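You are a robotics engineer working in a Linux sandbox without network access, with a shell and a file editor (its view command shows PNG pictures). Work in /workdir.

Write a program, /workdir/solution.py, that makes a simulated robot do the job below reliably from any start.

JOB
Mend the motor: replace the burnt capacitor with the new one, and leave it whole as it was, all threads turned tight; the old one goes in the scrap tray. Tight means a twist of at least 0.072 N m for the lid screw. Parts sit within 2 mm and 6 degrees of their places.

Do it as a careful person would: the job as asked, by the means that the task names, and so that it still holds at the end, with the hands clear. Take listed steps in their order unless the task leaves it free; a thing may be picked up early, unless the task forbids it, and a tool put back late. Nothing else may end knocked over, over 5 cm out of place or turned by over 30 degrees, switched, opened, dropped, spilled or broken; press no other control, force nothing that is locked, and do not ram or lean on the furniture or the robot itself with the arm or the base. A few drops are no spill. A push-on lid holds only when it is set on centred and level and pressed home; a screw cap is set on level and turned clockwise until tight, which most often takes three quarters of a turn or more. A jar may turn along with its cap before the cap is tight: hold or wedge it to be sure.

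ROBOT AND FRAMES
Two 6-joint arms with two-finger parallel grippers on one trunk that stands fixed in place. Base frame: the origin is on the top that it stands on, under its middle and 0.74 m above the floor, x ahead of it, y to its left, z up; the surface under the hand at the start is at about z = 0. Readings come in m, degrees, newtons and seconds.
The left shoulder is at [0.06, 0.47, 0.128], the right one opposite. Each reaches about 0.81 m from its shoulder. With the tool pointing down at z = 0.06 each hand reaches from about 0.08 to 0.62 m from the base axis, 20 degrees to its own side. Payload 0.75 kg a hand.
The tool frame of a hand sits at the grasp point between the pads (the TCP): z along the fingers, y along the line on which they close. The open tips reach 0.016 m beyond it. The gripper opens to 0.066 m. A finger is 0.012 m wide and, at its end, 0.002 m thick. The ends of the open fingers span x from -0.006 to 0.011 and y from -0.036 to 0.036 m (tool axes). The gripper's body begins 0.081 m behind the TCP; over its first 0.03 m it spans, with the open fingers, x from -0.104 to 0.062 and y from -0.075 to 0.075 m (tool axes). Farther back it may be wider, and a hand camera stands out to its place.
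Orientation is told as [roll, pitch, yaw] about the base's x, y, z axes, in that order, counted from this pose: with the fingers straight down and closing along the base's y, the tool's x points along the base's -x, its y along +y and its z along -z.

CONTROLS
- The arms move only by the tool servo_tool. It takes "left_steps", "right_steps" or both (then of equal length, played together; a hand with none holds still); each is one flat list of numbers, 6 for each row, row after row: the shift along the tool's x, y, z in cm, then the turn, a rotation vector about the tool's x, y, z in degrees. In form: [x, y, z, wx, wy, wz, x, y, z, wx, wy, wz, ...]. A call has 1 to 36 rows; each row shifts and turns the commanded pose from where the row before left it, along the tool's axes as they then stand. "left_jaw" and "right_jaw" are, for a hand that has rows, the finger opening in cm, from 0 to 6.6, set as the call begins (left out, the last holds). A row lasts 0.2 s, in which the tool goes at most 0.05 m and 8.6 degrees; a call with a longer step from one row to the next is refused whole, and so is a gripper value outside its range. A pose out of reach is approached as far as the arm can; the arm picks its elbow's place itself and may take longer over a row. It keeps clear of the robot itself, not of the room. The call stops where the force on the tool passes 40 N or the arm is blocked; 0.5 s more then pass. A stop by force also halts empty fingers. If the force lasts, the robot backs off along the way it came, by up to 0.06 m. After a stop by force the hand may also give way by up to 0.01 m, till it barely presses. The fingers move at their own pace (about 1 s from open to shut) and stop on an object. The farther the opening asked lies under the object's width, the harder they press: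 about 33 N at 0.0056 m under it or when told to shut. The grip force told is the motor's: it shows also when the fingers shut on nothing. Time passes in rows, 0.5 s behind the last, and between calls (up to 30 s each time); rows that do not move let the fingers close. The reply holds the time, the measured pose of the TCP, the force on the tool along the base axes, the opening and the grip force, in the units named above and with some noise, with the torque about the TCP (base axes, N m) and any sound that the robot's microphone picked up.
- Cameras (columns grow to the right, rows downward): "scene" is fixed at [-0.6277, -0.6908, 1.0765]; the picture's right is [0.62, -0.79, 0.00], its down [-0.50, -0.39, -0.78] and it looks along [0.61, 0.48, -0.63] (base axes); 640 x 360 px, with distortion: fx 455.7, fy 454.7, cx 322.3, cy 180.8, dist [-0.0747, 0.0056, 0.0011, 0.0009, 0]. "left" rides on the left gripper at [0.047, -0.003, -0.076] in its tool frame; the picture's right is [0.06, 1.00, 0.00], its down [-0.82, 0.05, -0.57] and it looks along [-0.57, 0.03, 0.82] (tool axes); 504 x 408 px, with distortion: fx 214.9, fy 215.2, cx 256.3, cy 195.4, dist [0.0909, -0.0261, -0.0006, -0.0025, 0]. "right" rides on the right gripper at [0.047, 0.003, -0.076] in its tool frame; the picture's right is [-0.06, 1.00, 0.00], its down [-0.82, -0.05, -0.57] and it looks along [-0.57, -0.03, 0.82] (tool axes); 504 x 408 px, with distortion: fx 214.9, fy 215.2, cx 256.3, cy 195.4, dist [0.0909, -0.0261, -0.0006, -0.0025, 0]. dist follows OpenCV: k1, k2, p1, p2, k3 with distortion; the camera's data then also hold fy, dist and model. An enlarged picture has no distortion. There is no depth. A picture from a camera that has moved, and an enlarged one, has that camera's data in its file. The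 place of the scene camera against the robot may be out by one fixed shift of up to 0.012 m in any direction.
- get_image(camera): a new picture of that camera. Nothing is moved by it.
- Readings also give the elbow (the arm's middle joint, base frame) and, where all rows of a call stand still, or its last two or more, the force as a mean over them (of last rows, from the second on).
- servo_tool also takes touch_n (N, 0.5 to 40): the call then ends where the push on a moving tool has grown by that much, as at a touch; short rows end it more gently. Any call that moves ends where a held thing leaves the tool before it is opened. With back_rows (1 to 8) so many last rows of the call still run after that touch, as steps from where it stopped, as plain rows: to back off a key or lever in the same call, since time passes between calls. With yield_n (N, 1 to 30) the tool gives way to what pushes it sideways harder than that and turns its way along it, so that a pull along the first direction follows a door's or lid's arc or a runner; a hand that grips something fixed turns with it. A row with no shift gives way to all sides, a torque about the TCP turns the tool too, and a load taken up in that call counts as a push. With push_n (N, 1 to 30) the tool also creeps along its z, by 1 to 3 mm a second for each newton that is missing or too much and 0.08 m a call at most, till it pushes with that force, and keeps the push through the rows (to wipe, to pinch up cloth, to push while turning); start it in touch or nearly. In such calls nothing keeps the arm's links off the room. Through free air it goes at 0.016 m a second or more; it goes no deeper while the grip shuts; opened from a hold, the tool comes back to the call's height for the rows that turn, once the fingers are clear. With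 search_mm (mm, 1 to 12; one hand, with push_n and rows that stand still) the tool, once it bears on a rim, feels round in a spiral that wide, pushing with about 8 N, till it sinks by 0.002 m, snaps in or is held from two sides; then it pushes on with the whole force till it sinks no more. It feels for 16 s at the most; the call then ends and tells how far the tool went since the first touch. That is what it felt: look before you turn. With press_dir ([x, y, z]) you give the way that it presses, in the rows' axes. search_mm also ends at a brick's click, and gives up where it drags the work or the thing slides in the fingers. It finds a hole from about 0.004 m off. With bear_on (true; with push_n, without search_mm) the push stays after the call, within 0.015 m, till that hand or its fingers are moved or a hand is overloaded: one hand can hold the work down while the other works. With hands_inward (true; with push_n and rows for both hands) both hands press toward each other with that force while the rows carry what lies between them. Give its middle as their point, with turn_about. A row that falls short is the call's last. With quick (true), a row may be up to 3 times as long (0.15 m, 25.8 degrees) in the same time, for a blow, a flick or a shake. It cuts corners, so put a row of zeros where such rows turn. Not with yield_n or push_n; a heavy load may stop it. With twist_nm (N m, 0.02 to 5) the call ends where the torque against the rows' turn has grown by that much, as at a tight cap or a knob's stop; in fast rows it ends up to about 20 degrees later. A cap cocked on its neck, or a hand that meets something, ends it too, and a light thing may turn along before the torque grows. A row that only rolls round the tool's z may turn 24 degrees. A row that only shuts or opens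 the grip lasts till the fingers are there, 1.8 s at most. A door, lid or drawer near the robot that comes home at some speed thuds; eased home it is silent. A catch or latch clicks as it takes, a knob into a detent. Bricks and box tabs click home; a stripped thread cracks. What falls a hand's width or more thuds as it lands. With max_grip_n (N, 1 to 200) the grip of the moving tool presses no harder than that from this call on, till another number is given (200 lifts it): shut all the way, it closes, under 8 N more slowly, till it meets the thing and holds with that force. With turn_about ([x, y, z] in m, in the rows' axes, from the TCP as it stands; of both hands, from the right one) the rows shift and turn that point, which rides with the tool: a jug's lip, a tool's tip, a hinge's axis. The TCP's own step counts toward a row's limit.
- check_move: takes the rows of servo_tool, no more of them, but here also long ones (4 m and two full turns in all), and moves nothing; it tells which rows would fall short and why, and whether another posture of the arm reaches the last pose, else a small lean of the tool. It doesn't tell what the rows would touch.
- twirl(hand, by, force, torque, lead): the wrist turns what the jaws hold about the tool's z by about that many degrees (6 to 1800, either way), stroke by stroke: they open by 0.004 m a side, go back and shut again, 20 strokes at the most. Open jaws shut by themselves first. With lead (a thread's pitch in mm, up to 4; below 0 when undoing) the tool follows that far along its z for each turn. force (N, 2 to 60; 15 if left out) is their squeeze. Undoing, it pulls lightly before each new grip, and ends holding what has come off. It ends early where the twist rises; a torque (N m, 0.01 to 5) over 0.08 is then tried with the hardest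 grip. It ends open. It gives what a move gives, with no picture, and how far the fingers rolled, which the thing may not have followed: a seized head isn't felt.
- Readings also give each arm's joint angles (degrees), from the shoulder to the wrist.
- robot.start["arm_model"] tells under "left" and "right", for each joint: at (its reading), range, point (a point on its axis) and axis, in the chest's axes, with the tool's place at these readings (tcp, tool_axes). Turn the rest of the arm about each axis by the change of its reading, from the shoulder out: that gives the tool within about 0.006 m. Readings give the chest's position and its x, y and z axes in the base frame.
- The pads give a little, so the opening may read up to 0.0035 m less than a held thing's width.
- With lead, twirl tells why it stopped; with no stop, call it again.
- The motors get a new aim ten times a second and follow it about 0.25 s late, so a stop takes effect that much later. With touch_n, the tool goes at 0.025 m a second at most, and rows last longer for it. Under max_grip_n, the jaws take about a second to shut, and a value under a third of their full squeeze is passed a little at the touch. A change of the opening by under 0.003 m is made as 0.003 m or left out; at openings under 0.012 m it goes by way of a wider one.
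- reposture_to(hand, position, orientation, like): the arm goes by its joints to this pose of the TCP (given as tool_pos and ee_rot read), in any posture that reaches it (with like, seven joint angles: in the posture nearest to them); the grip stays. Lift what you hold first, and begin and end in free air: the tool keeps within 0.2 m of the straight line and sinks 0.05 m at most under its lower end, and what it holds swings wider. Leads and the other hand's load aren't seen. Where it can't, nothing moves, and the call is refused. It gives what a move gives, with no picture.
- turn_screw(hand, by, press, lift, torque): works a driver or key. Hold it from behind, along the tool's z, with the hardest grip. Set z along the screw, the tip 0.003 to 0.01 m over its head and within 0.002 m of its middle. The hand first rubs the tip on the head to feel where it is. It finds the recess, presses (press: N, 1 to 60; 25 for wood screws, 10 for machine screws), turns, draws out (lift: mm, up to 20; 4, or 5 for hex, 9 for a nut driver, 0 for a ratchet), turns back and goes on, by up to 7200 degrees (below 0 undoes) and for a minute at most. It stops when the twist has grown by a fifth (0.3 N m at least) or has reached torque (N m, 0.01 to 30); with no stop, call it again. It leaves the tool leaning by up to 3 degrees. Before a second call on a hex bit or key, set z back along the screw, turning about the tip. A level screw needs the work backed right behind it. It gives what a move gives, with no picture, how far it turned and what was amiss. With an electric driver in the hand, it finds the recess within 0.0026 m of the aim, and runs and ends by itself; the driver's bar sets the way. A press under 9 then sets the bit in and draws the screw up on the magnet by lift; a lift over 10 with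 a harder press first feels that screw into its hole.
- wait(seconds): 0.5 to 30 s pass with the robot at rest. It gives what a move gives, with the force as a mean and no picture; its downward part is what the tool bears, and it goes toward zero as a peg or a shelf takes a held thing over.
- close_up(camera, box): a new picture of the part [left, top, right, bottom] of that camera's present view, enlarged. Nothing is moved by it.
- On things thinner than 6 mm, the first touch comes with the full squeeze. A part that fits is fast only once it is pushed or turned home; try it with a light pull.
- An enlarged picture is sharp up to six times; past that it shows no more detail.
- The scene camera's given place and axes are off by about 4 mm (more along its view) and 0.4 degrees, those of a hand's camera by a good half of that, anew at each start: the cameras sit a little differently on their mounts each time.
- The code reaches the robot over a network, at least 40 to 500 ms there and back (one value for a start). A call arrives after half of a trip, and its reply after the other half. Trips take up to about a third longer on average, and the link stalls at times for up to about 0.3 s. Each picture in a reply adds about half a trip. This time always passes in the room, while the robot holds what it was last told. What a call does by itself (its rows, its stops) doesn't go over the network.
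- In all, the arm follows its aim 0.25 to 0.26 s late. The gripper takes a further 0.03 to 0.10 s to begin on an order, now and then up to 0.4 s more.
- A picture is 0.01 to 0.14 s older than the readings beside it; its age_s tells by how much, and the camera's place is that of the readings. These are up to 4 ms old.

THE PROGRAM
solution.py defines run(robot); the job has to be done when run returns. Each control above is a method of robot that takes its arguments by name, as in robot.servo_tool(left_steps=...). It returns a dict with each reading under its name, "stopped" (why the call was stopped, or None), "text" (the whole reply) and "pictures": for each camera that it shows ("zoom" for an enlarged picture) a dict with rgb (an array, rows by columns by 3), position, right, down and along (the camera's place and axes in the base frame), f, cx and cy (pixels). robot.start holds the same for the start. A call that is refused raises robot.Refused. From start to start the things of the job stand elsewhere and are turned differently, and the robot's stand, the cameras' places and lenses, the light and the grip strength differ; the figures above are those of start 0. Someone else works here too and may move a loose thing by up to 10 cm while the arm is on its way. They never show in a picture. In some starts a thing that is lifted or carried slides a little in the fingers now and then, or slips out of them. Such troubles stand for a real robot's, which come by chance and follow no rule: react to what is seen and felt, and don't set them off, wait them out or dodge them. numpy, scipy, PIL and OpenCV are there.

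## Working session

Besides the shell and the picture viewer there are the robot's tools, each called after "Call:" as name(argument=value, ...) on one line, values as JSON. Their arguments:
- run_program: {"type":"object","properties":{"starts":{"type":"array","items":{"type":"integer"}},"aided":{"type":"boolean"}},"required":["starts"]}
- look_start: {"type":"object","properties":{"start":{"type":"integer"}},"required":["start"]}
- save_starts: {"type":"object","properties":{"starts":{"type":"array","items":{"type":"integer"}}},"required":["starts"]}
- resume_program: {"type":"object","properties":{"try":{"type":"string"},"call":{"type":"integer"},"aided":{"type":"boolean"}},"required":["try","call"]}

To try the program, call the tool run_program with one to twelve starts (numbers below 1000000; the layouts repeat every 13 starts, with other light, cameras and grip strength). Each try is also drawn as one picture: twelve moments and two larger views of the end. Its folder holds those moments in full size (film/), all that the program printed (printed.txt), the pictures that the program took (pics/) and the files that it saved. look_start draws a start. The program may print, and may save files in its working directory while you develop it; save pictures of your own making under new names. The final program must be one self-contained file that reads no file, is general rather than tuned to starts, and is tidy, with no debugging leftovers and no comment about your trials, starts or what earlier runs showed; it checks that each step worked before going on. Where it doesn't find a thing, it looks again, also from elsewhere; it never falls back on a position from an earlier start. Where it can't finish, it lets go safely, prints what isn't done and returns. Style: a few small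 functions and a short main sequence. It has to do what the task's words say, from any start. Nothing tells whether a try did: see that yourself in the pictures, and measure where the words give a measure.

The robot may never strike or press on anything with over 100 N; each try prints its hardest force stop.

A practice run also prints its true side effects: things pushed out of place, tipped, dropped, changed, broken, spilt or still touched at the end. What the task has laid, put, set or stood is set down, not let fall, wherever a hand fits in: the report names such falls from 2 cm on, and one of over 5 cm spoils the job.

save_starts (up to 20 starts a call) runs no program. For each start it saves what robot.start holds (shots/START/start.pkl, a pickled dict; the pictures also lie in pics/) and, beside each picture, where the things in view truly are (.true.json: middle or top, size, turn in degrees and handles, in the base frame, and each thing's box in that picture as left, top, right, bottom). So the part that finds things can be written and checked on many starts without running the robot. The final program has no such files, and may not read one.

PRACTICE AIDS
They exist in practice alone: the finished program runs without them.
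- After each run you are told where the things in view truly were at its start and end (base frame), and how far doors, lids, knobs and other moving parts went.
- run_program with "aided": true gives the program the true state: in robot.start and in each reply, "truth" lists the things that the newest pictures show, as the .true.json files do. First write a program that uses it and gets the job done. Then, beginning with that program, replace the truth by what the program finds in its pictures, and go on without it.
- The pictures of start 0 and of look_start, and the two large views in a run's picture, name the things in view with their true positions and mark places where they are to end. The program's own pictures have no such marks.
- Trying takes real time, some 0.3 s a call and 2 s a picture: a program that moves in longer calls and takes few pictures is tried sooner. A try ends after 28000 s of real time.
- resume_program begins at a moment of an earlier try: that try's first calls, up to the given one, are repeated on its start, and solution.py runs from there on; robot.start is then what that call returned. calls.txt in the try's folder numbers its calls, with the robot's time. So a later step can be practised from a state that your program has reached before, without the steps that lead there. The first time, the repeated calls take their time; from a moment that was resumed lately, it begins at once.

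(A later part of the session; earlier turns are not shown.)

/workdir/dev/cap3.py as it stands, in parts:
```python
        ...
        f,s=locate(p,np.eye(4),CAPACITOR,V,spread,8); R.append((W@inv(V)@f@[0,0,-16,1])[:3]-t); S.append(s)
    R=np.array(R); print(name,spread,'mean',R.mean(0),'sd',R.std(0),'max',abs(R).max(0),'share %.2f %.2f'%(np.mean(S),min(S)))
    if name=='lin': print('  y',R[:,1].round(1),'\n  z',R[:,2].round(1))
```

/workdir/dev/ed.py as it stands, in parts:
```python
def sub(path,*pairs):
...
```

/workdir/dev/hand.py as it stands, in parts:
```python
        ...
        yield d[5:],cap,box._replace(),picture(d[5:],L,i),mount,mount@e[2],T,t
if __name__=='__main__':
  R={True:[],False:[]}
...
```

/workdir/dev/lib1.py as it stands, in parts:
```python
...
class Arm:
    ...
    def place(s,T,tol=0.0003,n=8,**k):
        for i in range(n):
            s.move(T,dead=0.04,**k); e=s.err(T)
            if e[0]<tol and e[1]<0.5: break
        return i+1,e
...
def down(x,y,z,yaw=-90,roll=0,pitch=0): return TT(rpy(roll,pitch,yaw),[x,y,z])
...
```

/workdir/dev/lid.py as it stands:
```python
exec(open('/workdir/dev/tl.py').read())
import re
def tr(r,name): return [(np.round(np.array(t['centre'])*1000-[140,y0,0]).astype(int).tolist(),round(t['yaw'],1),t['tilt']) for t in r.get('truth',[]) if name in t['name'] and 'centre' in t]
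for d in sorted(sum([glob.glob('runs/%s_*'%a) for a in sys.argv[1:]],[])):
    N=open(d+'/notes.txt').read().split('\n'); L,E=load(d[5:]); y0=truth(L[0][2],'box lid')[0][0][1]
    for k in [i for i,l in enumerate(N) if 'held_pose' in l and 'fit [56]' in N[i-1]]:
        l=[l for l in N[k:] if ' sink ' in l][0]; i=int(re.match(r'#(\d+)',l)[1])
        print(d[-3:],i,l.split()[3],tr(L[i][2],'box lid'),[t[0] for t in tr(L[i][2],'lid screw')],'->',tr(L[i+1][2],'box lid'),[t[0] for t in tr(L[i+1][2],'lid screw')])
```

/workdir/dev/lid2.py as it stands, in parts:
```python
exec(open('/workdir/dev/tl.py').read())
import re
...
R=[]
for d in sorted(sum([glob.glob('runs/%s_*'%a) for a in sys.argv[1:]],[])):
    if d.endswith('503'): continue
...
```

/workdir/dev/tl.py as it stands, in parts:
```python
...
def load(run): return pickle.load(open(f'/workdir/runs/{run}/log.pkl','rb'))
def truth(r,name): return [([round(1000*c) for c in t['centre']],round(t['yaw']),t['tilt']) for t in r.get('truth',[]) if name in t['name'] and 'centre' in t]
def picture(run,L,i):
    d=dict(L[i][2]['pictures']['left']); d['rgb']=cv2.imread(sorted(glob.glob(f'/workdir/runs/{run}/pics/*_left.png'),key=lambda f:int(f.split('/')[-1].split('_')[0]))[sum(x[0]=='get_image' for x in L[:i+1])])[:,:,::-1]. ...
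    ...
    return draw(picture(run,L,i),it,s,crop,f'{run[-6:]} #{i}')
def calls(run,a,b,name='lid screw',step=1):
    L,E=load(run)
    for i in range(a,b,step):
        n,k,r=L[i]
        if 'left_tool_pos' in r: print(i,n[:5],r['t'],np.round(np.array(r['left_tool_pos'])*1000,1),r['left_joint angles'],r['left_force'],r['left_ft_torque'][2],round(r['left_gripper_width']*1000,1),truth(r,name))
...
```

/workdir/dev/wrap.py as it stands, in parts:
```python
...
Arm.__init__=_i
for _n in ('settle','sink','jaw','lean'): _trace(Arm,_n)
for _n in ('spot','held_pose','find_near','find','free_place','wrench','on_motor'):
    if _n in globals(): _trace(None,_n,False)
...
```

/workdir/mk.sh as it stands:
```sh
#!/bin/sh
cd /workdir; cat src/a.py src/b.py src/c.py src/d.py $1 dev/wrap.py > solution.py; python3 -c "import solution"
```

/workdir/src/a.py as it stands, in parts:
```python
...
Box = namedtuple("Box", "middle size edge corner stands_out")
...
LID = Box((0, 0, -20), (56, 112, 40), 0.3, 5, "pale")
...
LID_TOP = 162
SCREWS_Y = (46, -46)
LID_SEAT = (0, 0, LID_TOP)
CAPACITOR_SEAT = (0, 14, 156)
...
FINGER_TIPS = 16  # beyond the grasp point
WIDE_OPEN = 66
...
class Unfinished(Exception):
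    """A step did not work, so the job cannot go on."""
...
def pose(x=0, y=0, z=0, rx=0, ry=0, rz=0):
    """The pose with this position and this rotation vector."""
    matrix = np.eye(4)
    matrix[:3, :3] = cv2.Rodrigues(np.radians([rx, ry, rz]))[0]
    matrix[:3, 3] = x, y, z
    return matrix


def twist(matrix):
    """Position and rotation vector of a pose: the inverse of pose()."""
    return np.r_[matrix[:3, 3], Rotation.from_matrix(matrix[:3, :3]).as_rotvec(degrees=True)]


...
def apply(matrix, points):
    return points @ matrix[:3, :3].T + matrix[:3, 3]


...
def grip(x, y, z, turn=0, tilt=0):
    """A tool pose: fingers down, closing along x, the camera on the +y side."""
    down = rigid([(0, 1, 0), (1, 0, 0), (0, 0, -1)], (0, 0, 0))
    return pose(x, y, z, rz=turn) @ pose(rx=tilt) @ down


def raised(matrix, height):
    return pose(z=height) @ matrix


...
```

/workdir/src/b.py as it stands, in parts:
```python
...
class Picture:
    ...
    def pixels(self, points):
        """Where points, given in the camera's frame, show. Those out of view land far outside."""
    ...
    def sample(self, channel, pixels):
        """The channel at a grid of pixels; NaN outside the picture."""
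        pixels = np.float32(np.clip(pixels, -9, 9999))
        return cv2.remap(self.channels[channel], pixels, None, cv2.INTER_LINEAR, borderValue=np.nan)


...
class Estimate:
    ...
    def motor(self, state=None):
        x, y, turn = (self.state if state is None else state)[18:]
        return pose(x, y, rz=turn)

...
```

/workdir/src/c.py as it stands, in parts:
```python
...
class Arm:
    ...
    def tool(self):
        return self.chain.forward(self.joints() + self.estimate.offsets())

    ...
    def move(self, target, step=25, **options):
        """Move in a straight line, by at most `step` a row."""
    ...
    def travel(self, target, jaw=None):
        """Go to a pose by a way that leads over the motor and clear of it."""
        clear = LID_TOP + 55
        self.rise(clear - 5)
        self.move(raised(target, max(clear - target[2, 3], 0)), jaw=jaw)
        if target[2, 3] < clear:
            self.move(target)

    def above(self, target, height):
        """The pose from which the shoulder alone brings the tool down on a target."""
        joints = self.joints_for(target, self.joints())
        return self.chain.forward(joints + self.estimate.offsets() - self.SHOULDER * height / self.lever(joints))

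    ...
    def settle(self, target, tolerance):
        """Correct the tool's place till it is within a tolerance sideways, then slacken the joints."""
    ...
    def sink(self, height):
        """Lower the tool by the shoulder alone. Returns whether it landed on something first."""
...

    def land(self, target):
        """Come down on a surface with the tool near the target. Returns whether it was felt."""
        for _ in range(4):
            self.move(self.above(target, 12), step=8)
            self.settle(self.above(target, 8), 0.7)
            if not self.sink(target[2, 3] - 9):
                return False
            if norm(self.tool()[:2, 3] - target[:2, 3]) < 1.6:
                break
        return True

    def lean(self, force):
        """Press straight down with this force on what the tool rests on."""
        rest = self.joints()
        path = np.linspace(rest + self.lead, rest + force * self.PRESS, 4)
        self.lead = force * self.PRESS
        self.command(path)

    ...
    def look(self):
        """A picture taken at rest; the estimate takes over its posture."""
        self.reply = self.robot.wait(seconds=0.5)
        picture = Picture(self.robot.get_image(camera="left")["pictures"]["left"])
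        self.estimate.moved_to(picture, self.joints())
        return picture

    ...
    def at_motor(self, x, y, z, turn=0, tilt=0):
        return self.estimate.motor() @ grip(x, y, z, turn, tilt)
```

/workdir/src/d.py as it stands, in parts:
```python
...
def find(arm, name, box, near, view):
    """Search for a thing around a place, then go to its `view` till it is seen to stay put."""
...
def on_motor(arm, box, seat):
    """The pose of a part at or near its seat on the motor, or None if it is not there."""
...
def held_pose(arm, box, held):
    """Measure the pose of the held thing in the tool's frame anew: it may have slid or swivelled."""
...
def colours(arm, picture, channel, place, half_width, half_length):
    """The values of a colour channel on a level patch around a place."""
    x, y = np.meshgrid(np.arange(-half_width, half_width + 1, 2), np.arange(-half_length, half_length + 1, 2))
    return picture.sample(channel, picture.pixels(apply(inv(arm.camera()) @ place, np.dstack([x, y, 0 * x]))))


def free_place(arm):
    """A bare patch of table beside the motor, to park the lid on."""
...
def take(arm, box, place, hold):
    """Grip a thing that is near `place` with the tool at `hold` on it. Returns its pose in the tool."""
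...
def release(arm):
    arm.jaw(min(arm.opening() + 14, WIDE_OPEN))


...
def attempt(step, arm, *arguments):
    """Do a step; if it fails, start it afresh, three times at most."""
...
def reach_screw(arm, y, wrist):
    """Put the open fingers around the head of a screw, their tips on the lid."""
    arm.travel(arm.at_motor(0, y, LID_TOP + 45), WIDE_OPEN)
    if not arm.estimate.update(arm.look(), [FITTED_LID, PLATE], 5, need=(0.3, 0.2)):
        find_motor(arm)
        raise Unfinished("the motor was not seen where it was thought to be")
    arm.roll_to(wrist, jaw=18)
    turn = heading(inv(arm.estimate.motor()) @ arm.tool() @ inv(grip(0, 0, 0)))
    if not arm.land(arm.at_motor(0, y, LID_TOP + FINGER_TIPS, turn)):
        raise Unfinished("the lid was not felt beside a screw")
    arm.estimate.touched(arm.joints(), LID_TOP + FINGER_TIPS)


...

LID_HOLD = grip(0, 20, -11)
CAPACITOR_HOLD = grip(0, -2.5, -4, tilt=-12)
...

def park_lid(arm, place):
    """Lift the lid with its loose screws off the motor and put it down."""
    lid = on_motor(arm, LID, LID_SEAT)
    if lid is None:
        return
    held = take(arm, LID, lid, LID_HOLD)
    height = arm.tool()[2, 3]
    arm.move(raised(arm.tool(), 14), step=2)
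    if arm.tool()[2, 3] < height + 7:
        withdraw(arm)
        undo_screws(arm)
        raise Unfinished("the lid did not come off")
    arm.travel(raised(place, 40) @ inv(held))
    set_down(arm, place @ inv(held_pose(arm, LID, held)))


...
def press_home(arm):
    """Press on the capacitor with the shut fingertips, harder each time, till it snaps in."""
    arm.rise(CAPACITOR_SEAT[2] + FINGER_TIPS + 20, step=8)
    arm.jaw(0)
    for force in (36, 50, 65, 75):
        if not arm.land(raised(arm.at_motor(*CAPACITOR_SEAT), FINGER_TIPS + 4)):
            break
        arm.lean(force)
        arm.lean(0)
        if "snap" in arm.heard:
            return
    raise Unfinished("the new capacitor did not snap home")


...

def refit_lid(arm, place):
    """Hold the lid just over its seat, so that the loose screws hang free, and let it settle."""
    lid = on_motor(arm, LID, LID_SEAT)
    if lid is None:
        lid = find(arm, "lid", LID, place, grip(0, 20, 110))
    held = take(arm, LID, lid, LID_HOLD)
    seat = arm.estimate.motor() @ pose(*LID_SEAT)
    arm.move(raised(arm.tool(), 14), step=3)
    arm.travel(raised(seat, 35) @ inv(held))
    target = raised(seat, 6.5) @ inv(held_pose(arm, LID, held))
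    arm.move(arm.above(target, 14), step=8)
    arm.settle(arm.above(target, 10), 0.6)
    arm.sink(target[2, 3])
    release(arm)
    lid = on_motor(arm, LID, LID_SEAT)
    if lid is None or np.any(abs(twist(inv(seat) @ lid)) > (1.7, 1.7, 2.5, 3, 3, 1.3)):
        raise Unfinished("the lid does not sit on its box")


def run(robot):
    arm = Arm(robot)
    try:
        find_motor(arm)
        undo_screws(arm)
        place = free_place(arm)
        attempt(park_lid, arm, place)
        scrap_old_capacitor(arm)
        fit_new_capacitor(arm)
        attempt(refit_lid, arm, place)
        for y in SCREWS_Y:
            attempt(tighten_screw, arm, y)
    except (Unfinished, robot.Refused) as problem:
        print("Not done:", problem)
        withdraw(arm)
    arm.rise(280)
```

```bash
cd /workdir; for f in runs/034_start200 runs/034_start201 runs/035_start208 runs/036_start215 runs/036_start216 runs/036_start217 runs/038_start212 runs/042_start303 runs/049_start509; do echo $f; grep -B1 "left the tool" $f/notes.txt | cut -c1-130 | head -2; done; grep -il "slid\|slip" runs/*/*.txt | grep -v notes | head -20; ls runs/049_start503
```

```text
runs/034_start200
#372    TEXT stops so far: 1, the hardest at 41 N
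#373    TEXT stops so far: 1, the hardest at 41 N | stopped in row 18 (left hand): the held thing left the tool; the commanded pos
runs/034_start201
#295 jaw (1)  t424 [ -2.9  48.6 179.2] [ 0.2  0.1 38. ] F[-4.3, 8.3, 1.4] w5.4
#301    TEXT stopped in row 1 (left hand): the held thing left the tool; the commanded pose is now the measured one
runs/035_start208
#104 jaw (1)  t138 [  0.2 -42.7 178.8] [ 0.9  0.3 12.6] F[-1.5, 2.3, 2.7] w6.7
#112    TEXT stopped in row 1 (left hand): the held thing left the tool; the commanded pose is now the measured one
runs/036_start215
#64 reach_screw (17)  t110 [ -0.7 -46.4 177.8] [ 0.5 -0.  -0.1] F[-1.4, 2.6, 2.0] w18.4
#66    TEXT stopped in row 8 (left hand): the held thing left the tool; the commanded pose is now the measured one
runs/036_start216
#376 stroke (2) False t819 [ -1.   45.5 178. ] [  0.1  -0.3 -14.3] F[0.7, -1.9, 2.9] w7.8
#379    TEXT stopped in row 3 (left hand): the held thing left the tool; the commanded pose is now the measured one
runs/036_start217
#408 stroke (2) False t962 [ -0.4 -45.1 179.1] [ -0.1   0.2 -18.4] F[-0.2, -0.6, -0.2] w7.4
#411    TEXT stopped in row 3 (left hand): the held thing left the tool; the commanded pose is now the measured one
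runs/038_start212
#106 take (19) [-22.5   0.5 -11.6 127.3 127.1   0.6] t220 [ -0.7  22.1 149.7] [ 0.3 -0.1  0.1] F[1.0, -1.7, -0.3] w54.9
#108    TEXT stopped in row 2 (left hand): the held thing left the tool; the commanded pose is now the measured one
runs/042_start303
#72 reach_screw (22)  t112 [  0.6 -48.1 177.8] [   0.1   -0.2 -143.6] F[0.9, -2.0, 11.8] w18.6
#74    TEXT stopped in row 8 (left hand): the held thing left the tool; the commanded pose is now the measured one
runs/049_start509
#282 lean (1)  t465 [ -2.7  44.7 177.8] [  0.5   0.3 110.7] F[-3.3, -2.3, 10.6] w16.7
#297    TEXT stopped in row 1 (left hand): the held thing left the tool; the commanded pose is now the measured one
runs/036_start215/printed.txt
runs/036_start216/printed.txt
runs/036_start217/printed.txt
runs/038_start212/printed.txt
runs/039_start215/printed.txt
runs/042_start302/printed.txt
runs/042_start303/printed.txt
runs/049_start503/printed.txt
runs/049_start509/printed.txt
calls.txt
film
film.png
log.pkl
notes.txt
pics
printed.txt
solution.py
```

```bash
cd /workdir; cat > dev/heads.py <<'E'
exec(open('/workdir/dev/tl.py').read())
from multiprocessing import Pool
def patch(p,V,hw,hl,step=1):
    x,y=np.meshgrid(np.arange(-hw,hw+1,step),np.arange(-hl,hl+1,step)); return p.sample('pale',p.pixels(apply(V,np.dstack([x,y,0*x]))))
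def one(run):
    L,E=load(run); out=[]; last={}
    for e in E:
        if Box(*e[1][0])==LID and e[4][0]>0.55: last[e[0]]=e
    for i,e in last.items():
        p=picture(run,L,i); V=e[3]; eye=inv(V)[:3,3]
        sc=truth(L[i][2],'lid screw'); lid=truth(L[i][2],'box lid')
        if not lid: continue
        top=np.nanmedian(patch(p,V,16,30,2)); r=[np.nanmean(patch(p,V@pose(0,y,6),3,3,2))/top for y in SCREWS_Y]
        off=[np.round(np.array(s[0])-lid[0][0]).tolist() for s in sc]
        bad=lid[0][2]>20 or len(off)<2 or any(abs(o[0])>2 or abs(abs(o[1])-46)>2.5 for o in off)
        out.append((run[-3:],i,int(eye[2]),round(float(top),2),r[0],r[1],bad,off))
    return out
if __name__=='__main__':
    R=sorted(d[5:] for a in sys.argv[1:] for d in glob.glob('runs/%s_*'%a))
    O=sum(Pool(4).map(one,R),[]); G=np.array([o[2:6] for o in O if not o[6]],float)
    for lo,hi in ((0,80),(80,120),(120,160),(160,300)):
        g=G[(G[:,0]>lo)&(G[:,0]<=hi)]
        if len(g): print(lo,hi,len(g),'top',np.nanpercentile(g[:,1],[0,50,100]),'A',np.nanpercentile(g[:,2],[0,50,95,100]),'B',np.nanpercentile(g[:,3],[0,50,95,100]))
    for o in O:
        if o[6]: print(o[:4],'%.2f %.2f'%o[4:6],o[7])
E
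python3 dev/heads.py 042 046 049 2>&1 | grep -v Warn | cut -c1-160 | head -50
```

```text
0 80 60 top [0.89 1.04 1.24] A [0.66 0.74 0.78 0.8 ] B [0.63 0.86 0.92 0.94]
80 120 75 top [0.97 1.13 1.29] A [0.59 0.7  0.78 0.8 ] B [0.76 0.85 0.94 1.02]
120 160 75 top [1.08 1.24 1.45] A [0.63 0.69 0.76 0.79] B [0.71 0.8  0.9  0.91]
160 300 23 top [1.11 1.23 1.38] A [0.54 0.71 0.79 0.8 ] B [0.78 0.84 1.01 1.01]
('307', 246, 142, 1.32) 0.71 0.86 [[7, 45, 7], [-7, -45, 7]]
('307', 251, 139, 1.31) 0.71 0.85 [[7, 45, 7], [-7, -45, 7]]
('307', 255, 90, 1.26) 0.75 0.87 [[7, 45, 7], [-7, -45, 7]]
('401', 240, 139, 1.36) 0.71 0.97 [[-2, 46, 7], [-13, -46, 22]]
('401', 245, 137, 1.31) 0.70 0.97 [[-2, 46, 7], [-13, -46, 22]]
('401', 249, 91, 1.23) 0.78 1.14 [[-2, 46, 7], [-13, -46, 22]]
('401', 266, 63, 1.13) 0.79 0.91 [[0, 46, 7], [-16, -45, 22]]
('401', 282, 143, 1.33) 0.73 0.99 [[0, 46, 10], [-16, -44, 22]]
('409', 193, 151, 1.1) 0.53 1.18 [[0, 45, 7]]
('410', 204, 151, 1.26) 0.55 1.05 [[0, 46, 7]]
('500', 212, 133, 1.0) 0.63 1.43 [[-1, 45, 7]]
('501', 200, 134, 0.87) 0.64 1.26 [[-1, 47, 7]]
('502', 202, 132, 1.05) 0.61 1.20 [[0, 45, 7]]
('503', 220, 92, 0.7) 1.04 1.52 [[2, -46, -7], [-3, 47, -7]]
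('503', 237, 63, 0.63) 1.10 1.64 [[112, -172, -161]]
('503', 256, 106, 0.69) 1.10 1.78 [[112, -172, -159], [107, -80, -159]]
('503', 261, 107, 0.74) 1.10 1.70 [[112, -172, -159], [107, -80, -159]]
('503', 264, 92, 0.7) 1.09 1.94 [[112, -172, -159], [107, -80, -159]]
('503', 280, 63, 0.64) 1.06 1.49 []
('505', 243, 141, 1.28) 0.83 0.82 [[-6, 50, 11], [0, -46, 10]]
('506', 259, 134, 1.12) 0.63 1.26 [[-1, 46, 7]]
('507', 202, 138, 0.94) 0.64 1.42 [[0, 46, 7]]
('509', 192, 154, 1.13) 0.52 1.03 []
('510', 204, 131, 1.09) 0.65 1.40 [[0, 45, 7]]
('511', 216, 153, 1.19) 0.55 1.14 [[0, 45, 7]]
('511', 219, 135, 1.07) 0.63 1.34 [[0, 45, 7]]
```

```bash
cd /workdir; cp -r src v/src_049; cat dev/ed.py; python3 - <<'E'
import sys; sys.path.insert(0,'dev')
from ed import sub
sub('src/c.py',(('    def land(self, target):','    def lean(self'),'''    def descend(self, target, beyond, tolerance):
        """Come down to a target or `beyond` it; again, if the tool ends up beside it.

        Returns whether it landed on something.
        """
        for _ in range(6):
            self.move(self.above(target, 12), step=8)
            self.settle(self.above(target, 8), 0.7)
            landed = self.sink(target[2, 3] - beyond)
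            if norm(self.tool()[:2, 3] - target[:2, 3]) < tolerance:
                break
        return landed

'''))
E
sed -n '/def descend/,/def torque/p' src/c.py
```

```text
def sub(path,*pairs):
    s=open(path).read()
    for a,b in pairs:
        if isinstance(a,tuple):
            i=s.index(a[0]); j=s.index(a[1],i); s=s[:i]+b+s[j:]
        else:
            assert s.count(a)==1,(a,s.count(a)); s=s.replace(a,b)
    open(path,'w').write(s)
    def descend(self, target, beyond, tolerance):
        """Come down to a target or `beyond` it; again, if the tool ends up beside it.

        Returns whether it landed on something.
        """
        for _ in range(6):
            self.move(self.above(target, 12), step=8)
            self.settle(self.above(target, 8), 0.7)
            landed = self.sink(target[2, 3] - beyond)
            if norm(self.tool()[:2, 3] - target[:2, 3]) < tolerance:
                break
        return landed

    def lean(self, force):
        """Press straight down with this force on what the tool rests on."""
        rest = self.joints()
        path = np.linspace(rest + self.lead, rest + force * self.PRESS, 4)
        self.lead = force * self.PRESS
        self.command(path)

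    def torque(self):
```

```bash
cd /workdir; python3 - <<'E'
import sys; sys.path.insert(0,'dev')
from ed import sub
sub('src/d.py',
('if not arm.land(arm.at_motor(0, y, LID_TOP + FINGER_TIPS, turn)):','if not arm.descend(arm.at_motor(0, y, LID_TOP + FINGER_TIPS, turn), beyond=9, tolerance=1.6):'),
('if not arm.land(raised(arm.at_motor(*CAPACITOR_SEAT), FINGER_TIPS + 4)):','if not arm.descend(raised(arm.at_motor(*CAPACITOR_SEAT), FINGER_TIPS + 4), beyond=9, tolerance=1.6):'),
('LID_HOLD = grip(0, 20, -11)','LID_HOLD = grip(0, 0, -11)'),
(('def park_lid(arm, place):','    height = arm.tool()[2, 3]'),'''def measure_seat(arm):
    """The lid's seat on the motor as it shows from the lid's hold: errors of arm and camera then cancel."""
    seat = arm.estimate.motor() @ pose(*LID_SEAT)
    arm.travel(arm.above(seat @ LID_HOLD, 35), WIDE_OPEN)
    arm.descend(raised(seat, 7) @ LID_HOLD, beyond=0, tolerance=2)
    return inv(arm.estimate.motor()) @ arm.tool() @ held_pose(arm, LID, inv(arm.tool()) @ seat)


def take_lid(arm, place):
    """Grip the lid, on the motor or near its parking place. Returns its pose in the tool."""
    lid = on_motor(arm, LID, LID_SEAT)
    if lid is None:
        lid = find(arm, "lid", LID, place, grip(0, 20, 110))
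    held = held_pose(arm, LID, take(arm, LID, lid, LID_HOLD))
    picture, lid = arm.look(), arm.tool() @ held
    head = colours(arm, picture, "pale", lid @ pose(0, SCREWS_Y[0], 6), 3, 3)
    if np.nanmean(head) > 0.93 * np.nanmedian(colours(arm, picture, "pale", lid, 16, 30)):
        raise Unfinished("the lid lies upside down or has lost a screw")
    return held


def park_lid(arm, place):
    """Lift the lid with its loose screws off the motor and put it down."""
    held = take_lid(arm, place)
'''),
(('def refit_lid(arm, place):','    lid = on_motor(arm, LID, LID_SEAT)\n    if lid is None or'),'''def refit_lid(arm, place, lid_seat):
    """Hold the lid just over its seat, so that the loose screws hang free, and let it settle."""
    held = take_lid(arm, place)
    seat = arm.estimate.motor() @ lid_seat
    arm.move(raised(arm.tool(), 14), step=3)
    arm.travel(raised(seat, 35) @ inv(held))
    arm.descend(raised(seat, 7) @ inv(held_pose(arm, LID, held)), beyond=0, tolerance=0.7)
    release(arm)
'''),
('''        place = free_place(arm)
''','''        place = free_place(arm)
        lid_seat = attempt(measure_seat, arm)
'''),
('attempt(refit_lid, arm, place)','attempt(refit_lid, arm, place, lid_seat)'))
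sub('dev/wrap.py',("'on_motor'):","'on_motor','measure_seat'):"),("('settle','sink','jaw','lean')","('settle','sink','jaw','lean','descend')"))
E
./mk.sh
```

```text
(no output)
```

Call:
run_program(starts=[503,505,302], aided=true)

```text
start 503: the program ran to its end; ended at 731 s after 486 calls; force stops 0; side effects: none; picture: runs/050_start503/film.png
truly, at the start (base frame, m): terminal box lid middle [0.14, 0.1, 0.142], turned -90.0 degrees; new capacitor middle [0.156, -0.083, 0.034], turned -90.0 degrees; scrap top [0.261, 0.341, 0.004], turned -82.0 degrees; leaflet middle [0.461, 0.28, 0.133], turned -84.0 degrees; scrap tray middle [0.261, 0.341, 0.015], turned -82.0 degrees; returned motor middle [0.14, 0.092, 0.072], turned -90.0 degrees
truly, at the end (base frame, m): terminal box lid middle [0.14, 0.101, 0.142], turned -90.0 degrees; lid screw middle [0.14, 0.054, 0.149], turned -57.0 degrees; returned motor middle [0.14, 0.092, 0.072], turned -90.0 degrees; stubby screwdriver middle [-0.027, -0.136, 0.017], turned 91.0 degrees; scrap tray middle [0.261, 0.341, 0.015], turned -82.0 degrees; leaflet middle [0.461, 0.28, 0.133], turned -84.0 degrees
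A lid screw bears 0.084 N m.
A lid screw bears 0.090 N m.

start 505: the program ran to its end; ended at 681 s after 466 calls; force stops 0; side effects: none; picture: runs/050_start505/film.png
truly, at the start (base frame, m): terminal box lid middle [0.14, 0.1, 0.142], turned -90.0 degrees; new capacitor middle [0.156, -0.083, 0.034], turned -90.0 degrees; scrap top [0.252, 0.365, 0.004], turned -83.0 degrees; leaflet middle [0.471, 0.328, 0.133], turned -88.0 degrees; scrap tray middle [0.252, 0.365, 0.015], turned -83.0 degrees
truly, at the end (base frame, m): terminal box lid middle [0.14, 0.1, 0.142], turned -90.0 degrees; lid screw middle [0.14, 0.054, 0.149], turned -53.0 degrees; burnt capacitor middle [0.252, 0.373, 0.021], turned -90.0 degrees; scrap top [0.252, 0.365, 0.004], turned -83.0 degrees; returned motor middle [0.14, 0.092, 0.072], turned -90.0 degrees; stubby screwdriver middle [0.043, -0.111, 0.017], turned 110.0 degrees; scrap tray middle [0.252, 0.365, 0.015], turned -83.0 degrees
A lid screw bears 0.085 N m.
A lid screw bears 0.085 N m.

start 302: the program ran to its end; ended at 801 s after 586 calls; force stops 0; side effects: none; picture: runs/050_start302/film.png
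truly, at the start (base frame, m): terminal box lid middle [0.14, 0.1, 0.142], turned -90.0 degrees; new capacitor middle [0.156, -0.083, 0.034], turned -90.0 degrees; scrap top [0.273, 0.29, 0.004], turned -59.0 degrees; leaflet middle [0.469, 0.287, 0.133], turned -89.0 degrees; scrap tray middle [0.273, 0.29, 0.015], turned -59.0 degrees
truly, at the end (base frame, m): terminal box lid middle [0.14, 0.1, 0.142], turned -90.0 degrees; lid screw middle [0.14, 0.054, 0.149], turned -62.0 degrees; burnt capacitor middle [0.293, 0.296, 0.014], turned -76.0 degrees; scrap top [0.273, 0.29, 0.004], turned -59.0 degrees; returned motor middle [0.14, 0.092, 0.072], turned -90.0 degrees; stubby screwdriver middle [-0.044, -0.109, 0.017], turned 71.0 degrees; scrap tray middle [0.273, 0.29, 0.015], turned -59.0 degrees; leaflet middle [0.469, 0.287, 0.133], turned -89.0 degrees
refit_lid: the lid does not sit on its box; trying again
refit_lid: the lid does not sit on its box; trying again
A lid screw bears 0.086 N m.
A lid screw bears 0.092 N m.
```

```bash
cd /workdir; python3 dev/lid.py 050; grep -h "left the tool\|thud" runs/050*/notes.txt | cut -c1-200; for r in 302 503; do grep -n "measure_seat\|held_pose\|descend\|on_motor\| take " runs/050_start$r/notes.txt | cut -c1-170 | sed -n '3,40p'; echo; done
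```

```text
302 109 False [([0, 0, 142], -90.0, 0)] [[0, 46, 152], [0, -46, 152]] -> [([0, 0, 142], -90.0, 0)] [[0, 46, 152], [0, -46, 152]]
302 144 False [([147, -87, 20], -90.0, 0)] [[146, -40, 27]] -> [([147, -87, 20], -90.0, 0)] [[146, -40, 27]]
302 144 False [([147, -87, 20], -90.0, 0)] [[146, -40, 27]] -> [([147, -87, 20], -90.0, 0)] [[146, -40, 27]]
302 266 False [([0, 0, 149], -90.0, 0)] [[0, 46, 156], [0, -46, 156]] -> [([0, 0, 142], -90.0, 0)] [[0, 46, 152], [0, -46, 152]]
302 266 False [([0, 0, 149], -90.0, 0)] [[0, 46, 156], [0, -46, 156]] -> [([0, 0, 142], -90.0, 0)] [[0, 46, 152], [0, -46, 152]]
302 309 False [([-1, 0, 150], -90.0, 0)] [[-1, 46, 157], [-1, -46, 157]] -> [([0, 0, 160], -90.0, 1)] [[0, 46, 166], [0, -47, 168]]
302 309 False [([-1, 0, 150], -90.0, 0)] [[-1, 46, 157], [-1, -46, 157]] -> [([0, 0, 160], -90.0, 1)] [[0, 46, 166], [0, -47, 168]]
302 371 False [([-1, -1, 148], -90.0, 0)] [[0, 44, 156], [-1, -47, 155]] -> [([0, 0, 142], -90.0, 0)] [[0, 46, 152], [0, -46, 152]]
302 371 False [([-1, -1, 148], -90.0, 0)] [[0, 44, 156], [-1, -47, 155]] -> [([0, 0, 142], -90.0, 0)] [[0, 46, 152], [0, -46, 152]]
503 112 False [([0, 0, 142], -90.0, 0)] [[0, 46, 152], [0, -46, 152]] -> [([0, 0, 142], -90.0, 0)] [[0, 46, 152], [0, -46, 152]]
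503 150 False [([146, -88, 20], -90.0, 0)] [[146, -43, 27]] -> [([146, -88, 20], -90.0, 0)] [[146, -43, 27]]
503 150 False [([146, -88, 20], -90.0, 0)] [[146, -43, 27]] -> [([146, -88, 20], -90.0, 0)] [[146, -43, 27]]
503 258 False [([-1, 0, 150], -90.0, 0)] [[-1, 45, 156], [-1, -47, 157]] -> [([1, 2, 161], -90.0, 1)] [[1, 47, 167], [1, -45, 170]]
503 258 False [([-1, 0, 150], -90.0, 0)] [[-1, 45, 156], [-1, -47, 157]] -> [([1, 2, 161], -90.0, 1)] [[1, 47, 167], [1, -45, 170]]
505 128 False [([0, 0, 142], -90.0, 0)] [[0, 46, 152], [0, -46, 152]] -> [([0, 0, 142], -90.0, 0)] [[0, 46, 152], [0, -46, 152]]
505 165 False [([145, -90, 20], -90.0, 0)] [[145, -45, 27]] -> [([145, -90, 20], -90.0, 0)] [[145, -45, 27]]
505 165 False [([145, -90, 20], -90.0, 0)] [[145, -45, 27]] -> [([145, -90, 20], -90.0, 0)] [[145, -45, 27]]
505 270 False [([-1, 1, 148], -90.0, 0)] [[0, 46, 155], [0, -46, 155]] -> [([0, 1, 160], -90.0, 1)] [[0, 47, 166], [0, -45, 168]]
505 270 False [([-1, 1, 148], -90.0, 0)] [[0, 46, 155], [0, -46, 155]] -> [([0, 1, 160], -90.0, 1)] [[0, 47, 166], [0, -45, 168]]
39:#90 descend (10) False t172 [ -0.5   0.1 156.2] [0.3 0.  0.2] F[-0.4, 0.5, -1.3] w65.9
41:#92 held_pose (2) [ -1.5  -0.1  -6.  126.5 127.6   0.2] 
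42:#92 measure_seat (14) [ -0.6  -1.4 162.2  -0.   -0.1  -0.3] 
45:#96 on_motor (4) [142.4 105.4 161.5   0.2   0.6   0.5] 
50:#110 take (14) [ -1.3   0.1 -10.4 127.1 127.1  -0.3] t190 [ -0.7   0.7 151.3] [-0.   0.9 -0.3] F[-0.6, 0.3, -0.1] w54.9
52:#112 held_pose (2) [ -2.1   0.  -10.9 127.  126.8  -0.8] 
56:#120 held_pose (2) [ -2.1   0.  -10.9 126.9 126.7  -0.9] 
63:#129 on_motor (4) [141.5 120.6 156.8  -1.9  -0.4   1.4] 
68:#145 take (16) [   2.2    0.4   -5.3 -120.9 -121.1   12.6] t230 [ -1.7  11.1 151.6] [-13.9  -0.4   0.3] F[-0.2, -3.5, 0.4] w18.8
87:#183 take (16) [  -0.2    0.4   -5.3 -120.9 -121.1   12.5] t278 [  13.3 -184.9   45.6] [-11.8  -0.   -0.3] F[0.5, -0.2, 1.1] w18.8
89:#189 held_pose (2) [  -0.3   -0.    -5.9 -122.3 -122.9   10.8] 
100:#213 descend (9) True t327 [  0.1  13.7 174.9] [0.  0.  0.4] F[1.8, -1.6, 1.5] w0.0
111:#224 on_motor (6)  
118:#249 take (21) [ -0.9   0.2 -10.2 127.  127.2   0.3] t365 [144.4 -86.6  29. ] [0.4 0.1 0.2] F[-0.8, 0.1, 0.5] w54.9
120:#251 held_pose (2) [ -2.2   0.3 -10.8 127.  127.2   0.2] 
124:#259 held_pose (2) [ -2.2   0.3 -10.8 126.9 127.1   0.1] 
127:#266 descend (7) False t382 [ -0.6   1.1 158.1] [ 0.4  0.1 -0.2] F[-0.6, 0.0, -2.1] w54.9
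131:#271 on_motor (4) [142.1 106.2 161.5   0.2   0.6   0.3] 
135:#276 on_motor (3) [141.6 105.8 162.5   1.3  -0.7   0.5] 
140:#292 take (16) [ -0.1   0.4 -11.8 127.4 126.8  -0.2] t405 [ -1.    0.4 150.1] [ 0.6 -0.4 -0.7] F[-0.2, -2.8, 6.2] w54.9
142:#294 held_pose (2) [ -0.7   0.5 -12.2 127.4 126.4   0.9] 
146:#302 held_pose (2) [ -0.8   0.5 -12.1 127.6 126.7   0.9] 
153:#329 descend (27) False t439 [ -1.6  -0.4 155.7] [ 0.4 -0.3 -1. ] F[0.0, -1.0, 0.3] w54.9
157:#334 on_motor (4) [142.1 109.5 163.7  -1.8  -0.1   1. ] 
161:#339 on_motor (3) [142.  109.6 164.1  -1.5   0.7   1.1] 
166:#354 take (15) [ -0.9  -0.  -12.1 126.7 127.6   0.3] t461 [ -0.8   3.9 151.2] [-1.7  0.7  0.5] F[-0.2, -3.2, 1.7] w54.9
168:#356 held_pose (2) [ -1.1   0.  -12.8 126.3 127.   -0.1] 
172:#364 held_pose (2) [ -1.2   0.  -12.8 126.2 127.   -0.3] 
175:#371 descend (7) False t476 [ -1.3  -0.4 155.7] [ 0.6  1.  -0.2] F[0.5, -2.8, -0.5] w54.9
179:#376 on_motor (4) [141.8 106.1 162.3   0.8  -0.2   0.8] 
184:#397 descend (16) True t505 [  0.1  45.6 178. ] [  0.2   0.2 167.3] F[-0.7, -0.7, 3.2] w18.2
221:#494 descend (7) True t653 [ -0.5 -45.5 178.2] [ -0.1   0.1 163.7] F[-0.1, 1.4, -2.2] w18.1

39:#91 descend (9) False t179 [ -1.   -0.3 158.4] [-0.1 -0.1  0.2] F[-0.1, -0.4, 0.0] w66.0
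41:#93 held_pose (2) [ -1.2   1.2  -2.4 127.  127.5   0.1] 
42:#93 measure_seat (13) [  0.2  -1.5 160.8  -0.1  -0.1  -0.1] 
45:#97 on_motor (4) [135.1  99.7 162.1   2.3  -1.   -0.4] 
50:#113 take (16) [  0.6  -0.3 -10.8 127.4 127.   -0.5] t200 [  0.2  -1.1 150. ] [ 1.1 -0.6 -0.1] F[-1.4, 0.5, -0.1] w55.1
52:#115 held_pose (2) [ -0.    0.8 -10.8 127.  126.8   2. ] 
56:#123 held_pose (2) [ -0.2   0.9 -10.8 127.2 127.    2.3] 
63:#132 on_motor (4) [135.2 116.2 155.3  -3.3  -0.1   0.6] 
68:#151 take (19) [   2.5   -0.2   -4.  -120.8 -120.9   13.2] t246 [ -0.7  10.9 152.7] [-15.6   0.1  -1.2] F[1.3, -1.9, 0.9] w18.9
87:#192 take (19) [   2.1    0.    -4.9 -121.2 -120.3   12.8] t299 [  15.8 -187.6   45.1] [-12.3  -0.1  -0.8] F[-0.7, -2.5, 0.9] w18.9
89:#198 held_pose (2) [   3.1    0.1   -1.  -122.8 -123.1    9.6] 
104:#221 on_motor (6)  
111:#242 take (17) [  0.5  -1.2 -12.4 127.  127.1   0.1] t370 [147.  -89.5  27. ] [0.3 0.2 0.1] F[-1.0, 2.2, 0.7] w55.1
113:#244 held_pose (2) [ -0.5   0.4 -12.6 126.9 127.1   0.2] 
117:#252 held_pose (2) [ -0.3   0.4 -12.6 126.7 127.    0.1] 
124:#280 descend (28) False t410 [ -0.7  -1.7 154.5] [0.9 0.6 0.1] F[-0.9, 1.9, -2.1] w55.1
128:#285 on_motor (4) [135.2 101.4 161.4   1.3   0.1  -0.5] 
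133:#297 descend (7) True t429 [ -0.   46.2 177.9] [ -0.4   0.  168.5] F[0.4, -1.2, 1.6] w18.0
170:#396 descend (7) True t586 [ -0.5 -44.8 178.2] [  0.2   0.4 166. ] F[0.3, -0.8, 3.6] w18.0
```

```bash
cd /workdir; python3 - <<'E'
import sys; sys.path.insert(0,'dev')
from ed import sub
sub('src/d.py',
('arm.descend(raised(seat, 7) @ LID_HOLD, beyond=0, tolerance=2)','arm.descend(seat @ LID_HOLD, beyond=0, tolerance=2)'),
('''    if lid is None or np.any(abs(twist(inv(seat) @ lid)) > (1.7, 1.7, 2.5, 3, 3, 1.3)):
''','''    if lid is None or np.any(abs(twist(inv(arm.estimate.motor() @ pose(*LID_SEAT)) @ lid)) > (1.7, 1.7, 2.5, 3, 3, 1.3)):
'''))
E
cat > dev/lid.py <<'E'
exec(open('/workdir/dev/tl.py').read())
import re
def tr(r,name): return ' '.join('%d,%d,%d'%tuple(np.round(np.array(t['centre'])*1000-[140,y0,0]))+(('/%d'%(t['yaw']+90) if 'box' in name and abs(t['yaw']+90)>.5 else '')+('t%d'%t['tilt'] if t['tilt'] else '')) for t in r.get('truth',[]) if name in t['name'] and 'centre' in t)
for d in sorted(sum([glob.glob('runs/%s_*'%a) for a in sys.argv[1:]],[])):
    N=open(d+'/notes.txt').read().split('\n'); L,E=load(d[5:]); y0=truth(L[0][2],'box lid')[0][0][1]
    s=[l for l in N if 'measure_seat' in l]
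    for l in [l for l in N if ' descend ' in l and re.search(r'w5[3-6]',l)]:
        i=int(re.match(r'#(\d+)',l)[1])
        print(d[-3:],i,l.split()[2],tr(L[i][2],'box lid'),'|',tr(L[i][2],'lid screw'),' -> ',tr(L[i+1][2],'box lid'),'|',tr(L[i+1][2],'lid screw'),' seat',' '.join(s[0].split('[')[1].split()[:3]))
E
python3 dev/lid.py 050; ./mk.sh
```

```text
302 266 (7) 0,0,149 | 0,46,156 0,-46,156  ->  0,0,142 | 0,46,152 0,-46,152  seat -0.6 -1.4 162.2
302 329 (27) 0,-1,148 | 0,45,155 -1,-48,155  ->  0,3,144t2 | 0,49,153t4 0,-42,153  seat -0.6 -1.4 162.2
302 371 (7) -1,-1,148 | 0,44,156 -1,-47,155  ->  0,0,142 | 0,46,152 0,-46,152  seat -0.6 -1.4 162.2
503 280 (28) 0,-1,149t1 | 0,44,156t1 0,-48,155t1  ->  0,1,142 | 0,46,152 0,-46,152  seat 0.2 -1.5 160.8
505 278 (16) 0,0,149 | 0,45,156 0,-46,156  ->  0,0,142 | 0,46,152 0,-46,152  seat 0.2 0.3 161.
```

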